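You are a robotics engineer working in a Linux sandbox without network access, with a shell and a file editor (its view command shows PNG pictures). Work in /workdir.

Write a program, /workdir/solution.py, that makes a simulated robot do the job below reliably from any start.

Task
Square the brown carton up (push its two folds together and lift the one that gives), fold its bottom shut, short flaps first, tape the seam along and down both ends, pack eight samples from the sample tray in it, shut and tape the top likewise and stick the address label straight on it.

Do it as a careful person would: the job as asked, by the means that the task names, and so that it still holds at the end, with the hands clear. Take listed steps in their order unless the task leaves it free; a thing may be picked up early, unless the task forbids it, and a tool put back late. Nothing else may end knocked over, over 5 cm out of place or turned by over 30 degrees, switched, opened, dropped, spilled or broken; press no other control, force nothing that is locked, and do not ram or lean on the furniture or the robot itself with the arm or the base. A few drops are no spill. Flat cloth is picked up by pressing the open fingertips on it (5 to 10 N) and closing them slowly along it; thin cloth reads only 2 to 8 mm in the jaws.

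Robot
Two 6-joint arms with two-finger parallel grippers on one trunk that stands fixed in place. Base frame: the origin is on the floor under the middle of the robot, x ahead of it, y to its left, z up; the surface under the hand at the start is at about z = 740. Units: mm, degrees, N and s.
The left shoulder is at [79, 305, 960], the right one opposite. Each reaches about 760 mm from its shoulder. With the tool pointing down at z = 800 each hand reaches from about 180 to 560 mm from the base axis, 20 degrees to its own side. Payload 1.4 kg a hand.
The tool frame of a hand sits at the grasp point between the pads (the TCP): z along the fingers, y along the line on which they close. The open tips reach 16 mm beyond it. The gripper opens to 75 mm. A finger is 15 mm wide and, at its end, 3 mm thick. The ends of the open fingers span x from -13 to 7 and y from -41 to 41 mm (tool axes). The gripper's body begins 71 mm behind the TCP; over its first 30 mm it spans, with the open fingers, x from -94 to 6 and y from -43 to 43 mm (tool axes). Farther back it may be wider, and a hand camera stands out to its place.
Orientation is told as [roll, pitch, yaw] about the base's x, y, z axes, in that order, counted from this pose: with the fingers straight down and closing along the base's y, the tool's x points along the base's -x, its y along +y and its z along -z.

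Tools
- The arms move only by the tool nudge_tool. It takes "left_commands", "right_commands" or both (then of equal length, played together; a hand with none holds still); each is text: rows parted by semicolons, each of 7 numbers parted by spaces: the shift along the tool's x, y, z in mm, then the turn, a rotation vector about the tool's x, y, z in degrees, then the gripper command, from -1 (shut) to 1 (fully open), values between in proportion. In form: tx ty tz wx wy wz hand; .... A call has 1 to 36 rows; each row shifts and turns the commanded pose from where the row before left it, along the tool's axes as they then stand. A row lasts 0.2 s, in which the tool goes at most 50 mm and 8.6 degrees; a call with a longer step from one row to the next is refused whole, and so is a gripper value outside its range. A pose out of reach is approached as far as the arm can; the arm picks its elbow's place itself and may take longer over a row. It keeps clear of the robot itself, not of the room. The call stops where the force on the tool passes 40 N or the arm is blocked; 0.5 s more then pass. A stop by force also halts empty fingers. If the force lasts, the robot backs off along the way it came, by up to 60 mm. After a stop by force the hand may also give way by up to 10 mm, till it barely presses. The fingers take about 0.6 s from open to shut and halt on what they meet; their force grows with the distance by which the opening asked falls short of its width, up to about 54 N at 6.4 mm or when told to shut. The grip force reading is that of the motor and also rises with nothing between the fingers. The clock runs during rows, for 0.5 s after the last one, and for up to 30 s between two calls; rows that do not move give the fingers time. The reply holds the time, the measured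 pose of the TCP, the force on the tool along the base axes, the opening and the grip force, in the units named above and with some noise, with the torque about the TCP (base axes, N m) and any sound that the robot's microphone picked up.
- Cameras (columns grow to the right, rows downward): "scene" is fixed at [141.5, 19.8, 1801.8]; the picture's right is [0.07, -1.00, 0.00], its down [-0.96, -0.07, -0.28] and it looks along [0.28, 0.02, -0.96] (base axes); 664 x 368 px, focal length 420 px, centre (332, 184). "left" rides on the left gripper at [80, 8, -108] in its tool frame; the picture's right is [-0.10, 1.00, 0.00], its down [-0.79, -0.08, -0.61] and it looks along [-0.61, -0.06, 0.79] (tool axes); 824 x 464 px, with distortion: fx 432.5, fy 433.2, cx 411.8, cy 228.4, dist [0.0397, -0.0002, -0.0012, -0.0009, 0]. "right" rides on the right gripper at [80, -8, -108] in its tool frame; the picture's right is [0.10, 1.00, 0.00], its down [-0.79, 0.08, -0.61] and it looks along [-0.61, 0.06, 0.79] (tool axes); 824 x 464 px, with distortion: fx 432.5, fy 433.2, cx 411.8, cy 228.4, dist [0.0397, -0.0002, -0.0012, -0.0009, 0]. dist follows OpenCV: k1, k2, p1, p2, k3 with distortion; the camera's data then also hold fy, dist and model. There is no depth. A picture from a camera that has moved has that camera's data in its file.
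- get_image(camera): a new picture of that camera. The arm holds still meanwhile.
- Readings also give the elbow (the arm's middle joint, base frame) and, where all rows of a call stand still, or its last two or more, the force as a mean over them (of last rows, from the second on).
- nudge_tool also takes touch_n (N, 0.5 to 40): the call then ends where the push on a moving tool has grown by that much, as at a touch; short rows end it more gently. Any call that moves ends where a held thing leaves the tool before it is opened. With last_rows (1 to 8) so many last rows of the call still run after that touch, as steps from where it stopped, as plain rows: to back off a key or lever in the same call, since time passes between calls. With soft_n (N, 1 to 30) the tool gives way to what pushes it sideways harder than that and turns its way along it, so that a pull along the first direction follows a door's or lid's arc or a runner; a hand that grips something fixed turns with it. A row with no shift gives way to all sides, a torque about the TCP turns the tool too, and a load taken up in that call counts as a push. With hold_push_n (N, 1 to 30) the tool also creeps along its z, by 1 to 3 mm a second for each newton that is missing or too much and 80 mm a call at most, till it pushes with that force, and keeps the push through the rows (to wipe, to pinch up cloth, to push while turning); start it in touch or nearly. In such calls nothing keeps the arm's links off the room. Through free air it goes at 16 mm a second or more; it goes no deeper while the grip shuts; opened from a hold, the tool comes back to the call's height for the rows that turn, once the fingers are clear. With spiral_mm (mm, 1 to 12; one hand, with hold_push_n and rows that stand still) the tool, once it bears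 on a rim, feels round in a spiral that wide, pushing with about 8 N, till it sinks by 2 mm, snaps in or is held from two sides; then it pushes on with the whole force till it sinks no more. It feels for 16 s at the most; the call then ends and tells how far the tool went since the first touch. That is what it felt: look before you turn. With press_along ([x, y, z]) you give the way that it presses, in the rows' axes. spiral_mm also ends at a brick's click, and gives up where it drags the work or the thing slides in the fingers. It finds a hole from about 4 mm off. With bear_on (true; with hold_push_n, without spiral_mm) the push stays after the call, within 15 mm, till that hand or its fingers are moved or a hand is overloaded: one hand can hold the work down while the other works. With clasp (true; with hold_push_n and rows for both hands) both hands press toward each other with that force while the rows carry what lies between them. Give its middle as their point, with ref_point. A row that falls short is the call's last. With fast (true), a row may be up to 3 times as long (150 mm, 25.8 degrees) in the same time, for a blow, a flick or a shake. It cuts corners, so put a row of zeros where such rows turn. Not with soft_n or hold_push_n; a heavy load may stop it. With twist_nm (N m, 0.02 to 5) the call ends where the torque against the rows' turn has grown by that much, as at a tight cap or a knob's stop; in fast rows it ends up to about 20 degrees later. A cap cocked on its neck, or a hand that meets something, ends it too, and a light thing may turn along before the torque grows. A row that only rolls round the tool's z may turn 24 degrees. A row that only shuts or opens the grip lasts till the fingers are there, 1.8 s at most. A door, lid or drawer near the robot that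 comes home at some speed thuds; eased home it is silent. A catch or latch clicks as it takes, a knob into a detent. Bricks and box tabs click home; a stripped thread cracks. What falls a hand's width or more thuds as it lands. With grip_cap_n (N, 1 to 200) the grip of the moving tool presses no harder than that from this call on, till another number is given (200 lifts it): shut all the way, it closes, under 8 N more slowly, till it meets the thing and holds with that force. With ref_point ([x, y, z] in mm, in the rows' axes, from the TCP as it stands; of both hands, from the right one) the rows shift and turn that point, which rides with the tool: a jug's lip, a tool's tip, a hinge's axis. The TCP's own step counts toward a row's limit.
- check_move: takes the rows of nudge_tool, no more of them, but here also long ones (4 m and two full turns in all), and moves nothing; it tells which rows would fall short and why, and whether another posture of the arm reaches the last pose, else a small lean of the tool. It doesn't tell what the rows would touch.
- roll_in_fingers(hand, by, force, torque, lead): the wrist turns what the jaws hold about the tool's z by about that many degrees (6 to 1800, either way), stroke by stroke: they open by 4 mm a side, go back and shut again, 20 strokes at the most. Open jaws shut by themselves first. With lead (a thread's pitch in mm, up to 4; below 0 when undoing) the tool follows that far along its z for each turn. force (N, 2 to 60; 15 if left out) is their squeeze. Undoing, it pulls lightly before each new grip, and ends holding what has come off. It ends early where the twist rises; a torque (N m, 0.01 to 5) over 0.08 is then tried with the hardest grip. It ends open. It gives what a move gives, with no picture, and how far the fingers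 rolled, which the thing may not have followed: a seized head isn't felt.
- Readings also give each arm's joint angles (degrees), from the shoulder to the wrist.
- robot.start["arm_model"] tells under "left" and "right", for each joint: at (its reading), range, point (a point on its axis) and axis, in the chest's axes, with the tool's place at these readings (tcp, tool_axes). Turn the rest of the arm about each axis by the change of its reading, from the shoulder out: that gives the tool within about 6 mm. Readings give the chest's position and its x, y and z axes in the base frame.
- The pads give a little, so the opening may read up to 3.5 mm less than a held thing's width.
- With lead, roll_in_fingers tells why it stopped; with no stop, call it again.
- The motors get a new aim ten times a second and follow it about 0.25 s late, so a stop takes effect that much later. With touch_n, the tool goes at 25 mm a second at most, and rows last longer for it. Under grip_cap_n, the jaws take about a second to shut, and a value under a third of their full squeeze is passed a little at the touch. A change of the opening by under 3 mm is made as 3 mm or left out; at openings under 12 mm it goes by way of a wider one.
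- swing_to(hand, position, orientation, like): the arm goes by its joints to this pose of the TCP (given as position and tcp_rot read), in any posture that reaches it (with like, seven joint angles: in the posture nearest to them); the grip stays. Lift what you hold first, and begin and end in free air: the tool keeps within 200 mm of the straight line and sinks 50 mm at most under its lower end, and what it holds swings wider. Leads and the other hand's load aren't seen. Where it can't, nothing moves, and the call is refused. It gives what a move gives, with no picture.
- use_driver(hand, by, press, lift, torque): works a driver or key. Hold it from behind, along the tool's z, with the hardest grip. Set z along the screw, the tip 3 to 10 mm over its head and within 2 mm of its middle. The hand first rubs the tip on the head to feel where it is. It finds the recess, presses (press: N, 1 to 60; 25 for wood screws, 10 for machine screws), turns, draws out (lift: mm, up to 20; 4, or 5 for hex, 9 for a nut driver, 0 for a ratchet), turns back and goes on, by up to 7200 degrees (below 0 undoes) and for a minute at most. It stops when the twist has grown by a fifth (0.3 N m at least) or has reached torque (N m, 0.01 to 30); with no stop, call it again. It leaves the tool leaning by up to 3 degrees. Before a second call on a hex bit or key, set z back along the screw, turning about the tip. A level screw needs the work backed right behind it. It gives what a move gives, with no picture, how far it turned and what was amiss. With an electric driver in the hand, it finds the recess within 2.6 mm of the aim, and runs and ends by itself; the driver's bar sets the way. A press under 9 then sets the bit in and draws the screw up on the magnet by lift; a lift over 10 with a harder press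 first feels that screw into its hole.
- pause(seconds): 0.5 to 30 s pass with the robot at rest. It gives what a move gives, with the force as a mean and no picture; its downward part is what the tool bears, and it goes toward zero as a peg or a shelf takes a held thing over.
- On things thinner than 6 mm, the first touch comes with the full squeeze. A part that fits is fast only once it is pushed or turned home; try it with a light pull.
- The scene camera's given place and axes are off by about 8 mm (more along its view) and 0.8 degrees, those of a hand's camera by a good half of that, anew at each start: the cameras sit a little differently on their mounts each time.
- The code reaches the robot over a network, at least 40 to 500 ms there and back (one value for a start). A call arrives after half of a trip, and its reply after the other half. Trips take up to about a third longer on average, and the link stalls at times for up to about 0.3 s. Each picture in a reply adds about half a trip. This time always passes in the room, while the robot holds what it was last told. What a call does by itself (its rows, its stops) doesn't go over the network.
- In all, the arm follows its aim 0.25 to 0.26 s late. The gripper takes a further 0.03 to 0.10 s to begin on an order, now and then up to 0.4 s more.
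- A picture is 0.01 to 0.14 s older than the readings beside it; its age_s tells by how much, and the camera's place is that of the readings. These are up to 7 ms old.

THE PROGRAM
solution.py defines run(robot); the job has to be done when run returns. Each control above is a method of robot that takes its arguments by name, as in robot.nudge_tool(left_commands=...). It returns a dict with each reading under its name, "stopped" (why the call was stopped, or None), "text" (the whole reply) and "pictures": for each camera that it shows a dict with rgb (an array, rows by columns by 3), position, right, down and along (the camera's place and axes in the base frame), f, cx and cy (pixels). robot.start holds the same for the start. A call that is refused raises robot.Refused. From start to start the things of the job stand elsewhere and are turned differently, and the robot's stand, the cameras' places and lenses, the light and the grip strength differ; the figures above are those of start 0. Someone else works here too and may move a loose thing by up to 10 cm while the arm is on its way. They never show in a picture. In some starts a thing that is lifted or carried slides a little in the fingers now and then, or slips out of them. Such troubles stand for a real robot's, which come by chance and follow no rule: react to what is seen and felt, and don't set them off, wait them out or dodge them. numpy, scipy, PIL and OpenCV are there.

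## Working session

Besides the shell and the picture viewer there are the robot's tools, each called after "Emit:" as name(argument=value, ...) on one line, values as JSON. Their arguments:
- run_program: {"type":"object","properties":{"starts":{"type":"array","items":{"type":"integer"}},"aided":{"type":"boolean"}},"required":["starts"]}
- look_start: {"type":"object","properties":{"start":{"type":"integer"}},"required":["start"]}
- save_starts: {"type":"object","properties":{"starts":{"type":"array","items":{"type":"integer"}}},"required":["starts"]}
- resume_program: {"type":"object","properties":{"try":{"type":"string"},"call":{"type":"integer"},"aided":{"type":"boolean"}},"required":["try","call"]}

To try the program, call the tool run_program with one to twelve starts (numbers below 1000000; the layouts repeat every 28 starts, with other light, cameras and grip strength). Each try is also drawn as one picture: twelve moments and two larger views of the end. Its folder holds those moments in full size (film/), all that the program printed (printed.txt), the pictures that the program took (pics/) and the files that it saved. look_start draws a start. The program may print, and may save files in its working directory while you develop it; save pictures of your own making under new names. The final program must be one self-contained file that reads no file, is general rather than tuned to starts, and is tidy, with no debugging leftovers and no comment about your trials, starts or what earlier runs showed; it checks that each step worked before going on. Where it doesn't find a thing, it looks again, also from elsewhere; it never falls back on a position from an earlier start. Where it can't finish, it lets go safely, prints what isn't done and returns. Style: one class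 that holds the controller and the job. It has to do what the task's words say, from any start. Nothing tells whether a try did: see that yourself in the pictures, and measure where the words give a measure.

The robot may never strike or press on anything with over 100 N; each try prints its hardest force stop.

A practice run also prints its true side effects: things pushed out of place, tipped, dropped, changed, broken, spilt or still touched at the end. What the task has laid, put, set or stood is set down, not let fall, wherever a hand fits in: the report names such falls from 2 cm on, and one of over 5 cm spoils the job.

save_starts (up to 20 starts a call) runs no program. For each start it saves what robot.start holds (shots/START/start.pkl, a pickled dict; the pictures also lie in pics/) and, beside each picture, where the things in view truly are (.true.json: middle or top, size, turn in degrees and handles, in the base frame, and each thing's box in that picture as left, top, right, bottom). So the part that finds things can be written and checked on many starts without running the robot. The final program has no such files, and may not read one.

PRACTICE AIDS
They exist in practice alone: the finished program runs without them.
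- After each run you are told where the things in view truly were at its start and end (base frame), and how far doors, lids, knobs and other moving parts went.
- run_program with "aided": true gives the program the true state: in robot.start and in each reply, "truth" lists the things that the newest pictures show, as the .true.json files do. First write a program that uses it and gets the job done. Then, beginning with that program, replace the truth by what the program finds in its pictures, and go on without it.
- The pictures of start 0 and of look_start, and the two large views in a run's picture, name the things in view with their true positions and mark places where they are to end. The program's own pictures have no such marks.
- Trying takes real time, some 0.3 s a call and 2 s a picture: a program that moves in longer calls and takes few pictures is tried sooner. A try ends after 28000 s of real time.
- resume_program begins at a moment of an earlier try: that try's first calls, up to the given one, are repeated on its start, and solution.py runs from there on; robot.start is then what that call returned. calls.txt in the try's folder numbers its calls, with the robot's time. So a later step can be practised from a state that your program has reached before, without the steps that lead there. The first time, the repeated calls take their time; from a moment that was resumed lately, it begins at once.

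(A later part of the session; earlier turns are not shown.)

```bash
cd /workdir; for f in h.py g.py e6.py e9.py e10.py e19.py e20.py; do echo "### $f"; cat dev/$f; done
```

```text
### h.py
dz = {'left': 0, 'right': -3.7}
TT = {'left': V(-2, -3, 16), 'right': V(-2, 3, 16)}
def H(h, y, z, a, F=0, x=385, slope=0):
    s = -1 if h == 'left' else 1
    R = rx(s * a) @ R0; t = TT[h]
    return load(h, V(x, y, z + dz[h]) - R @ t, R, s * F * V(0, np.cos(slope), -np.sin(slope)), t) + (-1,)
def L(*a, **k): return H('left', *a, **k)
def Rr(*a, **k): return H('right', *a, **k)
def clasp(h, cen, M, pitch, gap=0, F=0, kap=43, at=(0, 0), g=0.3):
    s = -1 if h == 'left' else 1; k = np.radians(kap)
    R = M @ ry(pitch) @ frame(V(0, s * np.cos(k), -np.sin(k)), x=V(0, -s, -1)); t = V(-5, 0, 16)
    return load(h, cen + M @ V(at[0], -s * (113.5 + gap), at[1]) + V(0, 0, dz[h]) - R @ t, R, M @ V(0, s * F, 0), t) + (g,)
GRIP, ROLLER = V(-93, -17, 0), V(125, -54, 0)
def gun(roller, head, om, gam=0, grip=GRIP):
    """tool pose for roller centre, heading of travel, handle elevation"""
    d = rz(head) @ V(1, 0, 0); u = V(0, 0, 1); o = np.radians(om)
    x = -(d * np.cos(o) + u * np.sin(o)); y = u * np.cos(o) - d * np.sin(o); G = np.column_stack([x, y, np.cross(x, y)])
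    return roller + G @ (grip - ROLLER), G @ rpy(0, -gam, 0)
ROLLER = V(140, -50, 0)
def gunl(roller, head, om, gam=20, F=(0, 0, 0), grip=GRIP):
    p, R = gun(roller, head, om, gam, grip); T = rpy(0, -gam, 0).T
    q = ik('right', p, R)[0]; W = sum(np.r_[f, np.cross(R @ T @ (a - grip) / 1000, f)] for f, a in ((V(*F), ROLLER), (V(0, 0, 4.6), V(10, 0, -6))))
    return fk('right', q + np.degrees(jac('right', q).T @ W / STIFF))
def clasp(h, cen, M, pitch, gap=0, F=0, kap=43, at=(0, 0), g=0.3, half=113.5):
    s = -1 if h == 'left' else 1; k = np.radians(kap)
    R = M @ ry(pitch) @ frame(V(0, s * np.cos(k), -np.sin(k)), x=V(0, -s, -1)); t = V(-5, 0, 16)
    return load(h, cen + M @ V(at[0], -s * (half + gap), at[1]) + V(0, 0, dz[h]) - R @ t, R, M @ V(0, s * F, 0), t) + (g,)
### g.py
C = V(422, -45, 927); M = rz(12)
def gst(c):
    t = c.T('inside'); g = c.T('gun')
    if not g: return c.say('#%d' % c.robot.n, 'no gun')
    a, b = M.T @ (g['centre'] - C), M.T @ (g['handles'][0] - C); om = np.arctan2(b[2] - a[2], a[0] - b[0]) + np.radians(10.4)
    c.say('#%d' % c.robot.n, c.flaps(), t and I(t['top']), t and t['yaw'], 'F', I(M.T @ c.force('left')), I(M.T @ c.force('right')), 'om %.0f' % np.degrees(om), 'roller', I(a + 140 * V(np.cos(om), 0, -np.sin(om)) - 50 * V(np.sin(om), 0, np.cos(om)) - V(0, 0, 3.5)), *[l for l in c.r['text'].split('\n') if not l.startswith(('left', 'right', 'chest', 'time', 'stops so far'))])
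def G(s, z, om, F=(0, 0, 0)): return gunl(C + M @ V(s + 4, -5, z + 3.5 - 10), 192, om, 15, M @ V(*F))
### e6.py
dz = {'left': 0, 'right': -3.7}
TT = {'left': V(-2, -3, 16), 'right': V(-2, 3, 16)}
def H(h, y, z, a, F=0, x=385, slope=0):
    s = -1 if h == 'left' else 1
    R = rx(s * a) @ R0; t = TT[h]
    return load(h, V(x, y, z + dz[h]) - R @ t, R, s * F * V(0, np.cos(slope), -np.sin(slope)), t) + (-1,)
def L(*a, **k): return H('left', *a, **k)
def Rr(*a, **k): return H('right', *a, **k)
def run(robot):
    c = Ctl(robot); c.quiet = True
    a = 6
    c.go(right=Rr(-275, 860, a, 0, 400)); c.go(right=Rr(-275, 744, a, 0, 400)); c.go(right=Rr(-238, 744, a, 0, 400), step=8); c.go(right=Rr(-248, 760, a, 0, 400))
    a = 20
    c.go(left=L(146, 860, a), right=Rr(-249, 860, a))
    c.go(left=L(146, 752, a), right=Rr(-249, 752, a)); c.pic('scene')
    c.go(left=L(146, 742, a), right=Rr(-249, 749, a))
    y = c.T('left wall')['centre'][1] + 75
    c.go(left=L(y, 742, a, 2), right=Rr(y - 370, 749, a, 2), step=4)
    c.quiet = False
    c.go(left=L(y, 742, a, 10), right=Rr(y - 370, 752, a, 10), step=10)
    for th, F in ((5, 20), (10, 20), (20, 15), (35, 12), (50, 10), (70, 8), (90, 8), (100, 8)):
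        cy, cz = 220 + 150 * np.cos(np.radians(th)), 150 * np.sin(np.radians(th)); sl = np.arctan2(cz, cy)
        c.go(left=L(y, 742, a + th / 10, F, slope=sl * 0), right=Rr(y - cy, 743.5 + cz, a, F, slope=sl), step=8); c.say(th, c.ang(), c.flaps()); c.tr(['left wall'])
    c.pic('right'); c.pic('left'); c.pic('scene')
    for th in (90, 80, 70, 60, 45, 30):
        cy, cz = 225 + 150 * np.cos(np.radians(th)), 150 * np.sin(np.radians(th)) - 10
        c.go(right=Rr(y - cy, 743.5 + cz, a), step=8); c.say(th, c.ang(), c.flaps())
    c.pic('scene')
### e9.py
dz = {'left': 0, 'right': -3.7}
TT = {'left': V(-2, -3, 16), 'right': V(-2, 3, 16)}
def H(h, y, z, a, F=0, x=385, slope=0):
    s = -1 if h == 'left' else 1
    R = rx(s * a) @ R0; t = TT[h]
    return load(h, V(x, y, z + dz[h]) - R @ t, R, s * F * V(0, np.cos(slope), -np.sin(slope)), t) + (-1,)
def L(*a, **k): return H('left', *a, **k)
def Rr(*a, **k): return H('right', *a, **k)
def clasp(h, cen, M, pitch, gap=0, F=0, kap=43, at=(0, 0), g=0.3):
    s = -1 if h == 'left' else 1; k = np.radians(kap)
    R = M @ ry(pitch) @ frame(V(0, s * np.cos(k), -np.sin(k)), x=V(0, -s, -1)); t = V(-5, 0, 16)
    return load(h, cen + M @ V(at[0], -s * (113.5 + gap), at[1]) + V(0, 0, dz[h]) - R @ t, R, M @ V(0, s * F, 0), t) + (g,)
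def run(robot):
    c = Ctl(robot); c.quiet = True
    HG = {'left': V(399, 79, 923), 'right': V(422, -139, 923 - 3.7)}
    def P(h, a, r=52, off=4, lean=38):
        s = -1 if h == 'left' else 1; k = np.radians(lean); a = np.radians(a)
        R = ry(-5) @ frame(V(0, s * np.sin(k), -np.cos(k)), x=V(0, -s, -1))
        return (HG[h] + V(0, s * (r * np.sin(a) - off * np.cos(a)), r * np.cos(a) + off * np.sin(a)) - R @ V(-3, 0, 16), R, -1)
    def both(A, **k): return c.go(**{h: [P(h, a, **k) for a in A] for h in HG}, step=8)
    both([-25]); c.pic('scene'); c.quiet = False
    for top in (45, 90, 115, 140):
        both(np.linspace(-5, top, 10)); c.say(top, c.flaps(), c.ang()); c.quiet = True
        if top in (90, 140): c.pic('scene'); c.pic('left')
        both(np.linspace(top, -5, 10)); c.say('  rel', c.flaps(), c.ang()); c.quiet = False
    c.r = c.robot.pause(seconds=10); c.say('  10s', c.flaps(), c.ang()); c.tr(['wall'])
    c.pic('scene'); c.pic('right')
### e10.py
dz = {'left': 0, 'right': -3.7}
TT = {'left': V(-2, -3, 16), 'right': V(-2, 3, 16)}
def H(h, y, z, a, F=0, x=385, slope=0):
    s = -1 if h == 'left' else 1
    R = rx(s * a) @ R0; t = TT[h]
    return load(h, V(x, y, z + dz[h]) - R @ t, R, s * F * V(0, np.cos(slope), -np.sin(slope)), t) + (-1,)
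def L(*a, **k): return H('left', *a, **k)
def Rr(*a, **k): return H('right', *a, **k)
def clasp(h, cen, M, pitch, gap=0, F=0, kap=43, at=(0, 0), g=0.3):
    s = -1 if h == 'left' else 1; k = np.radians(kap)
    R = M @ ry(pitch) @ frame(V(0, s * np.cos(k), -np.sin(k)), x=V(0, -s, -1)); t = V(-5, 0, 16)
    return load(h, cen + M @ V(at[0], -s * (113.5 + gap), at[1]) + V(0, 0, dz[h]) - R @ t, R, M @ V(0, s * F, 0), t) + (g,)
GRIP, ROLLER = V(-93, -17, 0), V(125, -54, 0)
def gun(roller, head, om, gam=0, grip=GRIP):
    """tool pose for roller centre, heading of travel, handle elevation"""
    d = rz(head) @ V(1, 0, 0); u = V(0, 0, 1); o = np.radians(om)
    x = -(d * np.cos(o) + u * np.sin(o)); y = u * np.cos(o) - d * np.sin(o); G = np.column_stack([x, y, np.cross(x, y)])
    return roller + G @ (grip - ROLLER), G @ rpy(0, -gam, 0)
ROLLER = V(140, -50, 0)
def gunl(roller, head, om, gam=20, F=(0, 0, 0), grip=GRIP):
    p, R = gun(roller, head, om, gam, grip); T = rpy(0, -gam, 0).T
    q = ik('right', p, R)[0]; W = sum(np.r_[f, np.cross(R @ T @ (a - grip) / 1000, f)] for f, a in ((V(*F), ROLLER), (V(0, 0, 4.6), V(10, 0, -6))))
    return fk('right', q + np.degrees(jac('right', q).T @ W / STIFF))
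def clasp(h, cen, M, pitch, gap=0, F=0, kap=43, at=(0, 0), g=0.3, half=113.5):
    s = -1 if h == 'left' else 1; k = np.radians(kap)
    R = M @ ry(pitch) @ frame(V(0, s * np.cos(k), -np.sin(k)), x=V(0, -s, -1)); t = V(-12, 0, 16)
    return load(h, cen + M @ V(at[0], -s * (half + gap), at[1]) + V(0, 0, dz[h]) - R @ t, R, M @ V(0, s * F, 0), t) + (g,)
def run(robot):
    c = Ctl(robot); HS = ('left', 'right')
    def st(): c.say(c.ang(), c.flaps()); c.tr(['inside'], ('top', 'yaw'))
    c.quiet = True; c.go(**{h: [(c.cmd[h][0] + V(-20, 0, 40),)] for h in HS})
    c.jgo(left=(V(330, 300, 1000), rpy(0, 0, 0)), right=(V(330, -250, 1024), rpy(0, -30, 96), 0.2)); c.pic('scene', ['bottom flap'])
    def P(cen, yaw, z, g): return V(*cen, z) + rz(yaw) @ V(-77, 0, 0), rpy(0, -30, yaw + 90), g
    c0, c1 = V(413, -26), V(420, -55)
    c.quiet = False
    c.go(right=[P(c0, 6, 1024, 0.2), P(c0, 6, 955, 0.2)]); st()
    c.go(right=P(c0, 6, 955, -1), grip_cap_n=15); st()
    c.go(right=[P(c0 + t * (c1 - c0), 6 - 86 * t, 957, -1) for t in np.linspace(0, 1, 14)]); st()
    c.go(right=P(c1, -80, 957, 0.2)); c.go(right=P(c1, -80, 1024, 0.2)); st()
    c.jgo(right=(V(330, -300, 1024), rpy(0, -10, 0), 0.2))
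    c.pic('scene', ['wall', 'bottom flap'])
### e19.py
dz = {'left': 0, 'right': -3.7}
TT = {'left': V(-2, -3, 16), 'right': V(-2, 3, 16)}
def H(h, y, z, a, F=0, x=385, slope=0):
    s = -1 if h == 'left' else 1
    R = rx(s * a) @ R0; t = TT[h]
    return load(h, V(x, y, z + dz[h]) - R @ t, R, s * F * V(0, np.cos(slope), -np.sin(slope)), t) + (-1,)
def L(*a, **k): return H('left', *a, **k)
def Rr(*a, **k): return H('right', *a, **k)
def clasp(h, cen, M, pitch, gap=0, F=0, kap=43, at=(0, 0), g=0.3):
    s = -1 if h == 'left' else 1; k = np.radians(kap)
    R = M @ ry(pitch) @ frame(V(0, s * np.cos(k), -np.sin(k)), x=V(0, -s, -1)); t = V(-5, 0, 16)
    return load(h, cen + M @ V(at[0], -s * (113.5 + gap), at[1]) + V(0, 0, dz[h]) - R @ t, R, M @ V(0, s * F, 0), t) + (g,)
GRIP, ROLLER = V(-93, -17, 0), V(125, -54, 0)
def gun(roller, head, om, gam=0, grip=GRIP):
    """tool pose for roller centre, heading of travel, handle elevation"""
    d = rz(head) @ V(1, 0, 0); u = V(0, 0, 1); o = np.radians(om)
    x = -(d * np.cos(o) + u * np.sin(o)); y = u * np.cos(o) - d * np.sin(o); G = np.column_stack([x, y, np.cross(x, y)])
    return roller + G @ (grip - ROLLER), G @ rpy(0, -gam, 0)
ROLLER = V(140, -50, 0)
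def gunl(roller, head, om, gam=20, F=(0, 0, 0), grip=GRIP):
    p, R = gun(roller, head, om, gam, grip); T = rpy(0, -gam, 0).T
    q = ik('right', p, R)[0]; W = sum(np.r_[f, np.cross(R @ T @ (a - grip) / 1000, f)] for f, a in ((V(*F), ROLLER), (V(0, 0, 4.6), V(10, 0, -6))))
    return fk('right', q + np.degrees(jac('right', q).T @ W / STIFF))
def clasp(h, cen, M, pitch, gap=0, F=0, kap=43, at=(0, 0), g=0.3, half=113.5):
    s = -1 if h == 'left' else 1; k = np.radians(kap)
    R = M @ ry(pitch) @ frame(V(0, s * np.cos(k), -np.sin(k)), x=V(0, -s, -1)); t = V(-5, 0, 16)
    return load(h, cen + M @ V(at[0], -s * (half + gap), at[1]) + V(0, 0, dz[h]) - R @ t, R, M @ V(0, s * F, 0), t) + (g,)
def pin(C, hd, sg, th, g=-1, back=0, down=0, be=60, s0=-82, r=36):
    M = rz(hd); A = M @ rx(sg * th); R = rz(min(0, 90 - hd)) @ A @ rpy(0, -be, 0)
    return C + M @ V(s0, sg * 75, dz['right'] - down) + A @ V(0, sg * 1.7, r) - R @ V(0, 0, 16 + back), R, g
def run(robot):
    c = Ctl(robot); HS = ('left', 'right')
    def st(): t = c.T('inside'); c.say(c.robot.n, c.flaps(), c.ang(), t and I(t['top']), t and t['yaw'], 'F', I(c.force('left')), I(c.force('right')), c.r['right_grip_width'])
    c.quiet = True; c.go(**{h: [(c.cmd[h][0] + V(-20, 0, 40),)] for h in HS})
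    C0, C1 = V(412, -26, 927), V(440, -35, 927)
    c.jgo(left=(V(330, 300, 1000), rpy(0, 0, 0)), right=pin(C0, 97, -1, 0, 0, 55)); c.pic('scene')
    c.go(right=pin(C0, 97, -1, 0, 0), step=12); st(); c.pic('right')
    c.go(right=pin(C0, 97, -1, 0), grip_cap_n=30); st()
    c.go(right=[pin(C0 + t * (C1 - C0), 97 - 27 * t, -1, 0, down=-2) for t in np.linspace(0, 1, 8)]); c.pic('scene'); st()
    M = rz(70); k = np.radians(45); RL = M @ frame(V(-np.cos(k), 0, -np.sin(k)), x=V(0, 0, 1))
    def H(z, s=-52, y=22): return C1 + M @ V(s, y, z) - RL @ V(0, 0, 16), RL, -1
    c.jgo(left=H(100, 0)); c.go(left=[H(50), H(-8)], step=10); st(); c.pic('right'); c.pic('scene')
    for th in (15, 30, 48):
        c.go(right=pin(C1, 70, -1, th, down=3), turn=4); st()
    c.pic('right'); c.pic('scene')
    c.go(left=[H(15, -30, 26), H(100, 20, 26)], step=15); st()
    c.jgo(left=(*c.view('left', C1 + V(-30, -30, 20), rpy(0, -30, -60), 280, 12), 1))
    c.go(right=[pin(C1, hd, -1, 48, down=0) for hd in np.linspace(70, 25, 8)]); st()
    c.go(right=[pin(C1, 25, -1, th, down=3) for th in (56, 64, 72, 76)], turn=4); st(); c.pic('left'); c.r = c.robot.pause(seconds=20); st()
    c.go(right=[pin(C1, 25, -1, th, down=1) for th in (64, 54, 44)], turn=4); st()
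    c.go(right=[pin(C1, 25, -1, 44, -0.5)] * 3 + [pin(C1, 25, -1, 44, -0.5, 55)], step=12); st()
    c.go(right=[pin(C1, 25, 1, 0, 0, 55), pin(C1, 25, 1, 0, 0)], step=12); st(); c.pic('left')
    c.go(right=pin(C1, 25, 1, 0)); st()
    for ths in ((10, 20, 30), (40, 50), (60,), (68,), (76,)):
        c.go(right=[pin(C1, 25, 1, th, down=3) for th in ths], turn=4); st()
    c.pic('left'); c.r = c.robot.pause(seconds=20); st()
    c.go(right=[pin(C1, 25, 1, th, down=1) for th in (64, 54, 44)], turn=4); st()
    C2 = V(422, -45, 927)
    c.go(right=[pin(C1 + t * (C2 - C1), 25 - 13 * t, 1, 44, down=-1) for t in np.linspace(0, 1, 5)]); st()
    c.go(right=[pin(C2, 12, 1, 44, -0.5)] * 3 + [pin(C2, 12, 1, 44, -0.5, 35)], step=12); st(); c.pic('left')
### e20.py
dz = {'left': 0, 'right': -3.7}
TT = {'left': V(-2, -3, 16), 'right': V(-2, 3, 16)}
def H(h, y, z, a, F=0, x=385, slope=0):
    s = -1 if h == 'left' else 1
    R = rx(s * a) @ R0; t = TT[h]
    return load(h, V(x, y, z + dz[h]) - R @ t, R, s * F * V(0, np.cos(slope), -np.sin(slope)), t) + (-1,)
def L(*a, **k): return H('left', *a, **k)
def Rr(*a, **k): return H('right', *a, **k)
def clasp(h, cen, M, pitch, gap=0, F=0, kap=43, at=(0, 0), g=0.3):
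    s = -1 if h == 'left' else 1; k = np.radians(kap)
    R = M @ ry(pitch) @ frame(V(0, s * np.cos(k), -np.sin(k)), x=V(0, -s, -1)); t = V(-5, 0, 16)
    return load(h, cen + M @ V(at[0], -s * (113.5 + gap), at[1]) + V(0, 0, dz[h]) - R @ t, R, M @ V(0, s * F, 0), t) + (g,)
GRIP, ROLLER = V(-93, -17, 0), V(125, -54, 0)
def gun(roller, head, om, gam=0, grip=GRIP):
    """tool pose for roller centre, heading of travel, handle elevation"""
    d = rz(head) @ V(1, 0, 0); u = V(0, 0, 1); o = np.radians(om)
    x = -(d * np.cos(o) + u * np.sin(o)); y = u * np.cos(o) - d * np.sin(o); G = np.column_stack([x, y, np.cross(x, y)])
    return roller + G @ (grip - ROLLER), G @ rpy(0, -gam, 0)
ROLLER = V(140, -50, 0)
def gunl(roller, head, om, gam=20, F=(0, 0, 0), grip=GRIP):
    p, R = gun(roller, head, om, gam, grip); T = rpy(0, -gam, 0).T
    q = ik('right', p, R)[0]; W = sum(np.r_[f, np.cross(R @ T @ (a - grip) / 1000, f)] for f, a in ((V(*F), ROLLER), (V(0, 0, 4.6), V(10, 0, -6))))
    return fk('right', q + np.degrees(jac('right', q).T @ W / STIFF))
def clasp(h, cen, M, pitch, gap=0, F=0, kap=43, at=(0, 0), g=0.3, half=113.5):
    s = -1 if h == 'left' else 1; k = np.radians(kap)
    R = M @ ry(pitch) @ frame(V(0, s * np.cos(k), -np.sin(k)), x=V(0, -s, -1)); t = V(-5, 0, 16)
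    return load(h, cen + M @ V(at[0], -s * (half + gap), at[1]) + V(0, 0, dz[h]) - R @ t, R, M @ V(0, s * F, 0), t) + (g,)
def run(robot):
    c = Ctl(robot); HS = ('left', 'right'); c.quiet = True
    def st():
        t = c.T('inside'); w = c.T('brown carton'); c.say(c.robot.n, t and I(t['top']), t and t['yaw'], w and (I(w['centre']), w['yaw'], w.get('tilt')), 'F', I(c.force('left')), I(c.force('right')))
    def both(ws, **k): c.go(**{h: [clasp(h, V(*w[0]), rz(w[1]), *w[2:], half=78.5) for w in ws] for h in HS}, **k); st()
    C = V(424, -41, 866); D = V(455, -30, 0)
    c.jgo(**{h: clasp(h, C, rz(18), -50, 40, half=78.5) for h in HS}); c.pic('scene')
    both([(C, 18, -50, 0), (C, 18, -50, 0, 4)], step=8)
    both([(D + V(0, 0, 872), 0, -50, 0, 4), (D + V(0, 0, 866), 0, -50, 0, 4), (D + V(0, 0, 866), 0, -50, 12)], step=8)
    for z0, z1, zm in ((866, 853.5, 925), (853.5, 804, 885)):
        both([(D + V(0, 0, z0), 0, -66, 20), (D + V(0, 0, z0), 0, -66, 0), (D + V(0, 0, z0), 0, -66, 0, 6)], step=8)
        both([(D + V(0, 0, zm), 0, a, 0, 6) for a in np.linspace(-66, -20, 6)], step=15); c.pic('scene')
        both([(D + V(0, 0, z), 0, a, 0, 6) for a, z in zip(np.linspace(-20, 24, 6), zm + (z1 + 12 - zm) * np.linspace(0, 1, 6) ** 2)], step=15)
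        both([(D + V(0, 0, z1 - 4), 0, 24, 0, 6)], step=5)
        both([(D + V(0, 0, z1 - 2), 0, 24, 0), (D + V(0, 0, z1), 0, 24, 20)], step=5); c.pic('scene'); c.pic('left')
        if z0 > 860: both([(D + V(0, 0, z1), 0, a, 20) for a in np.linspace(24, -66, 8)])
```

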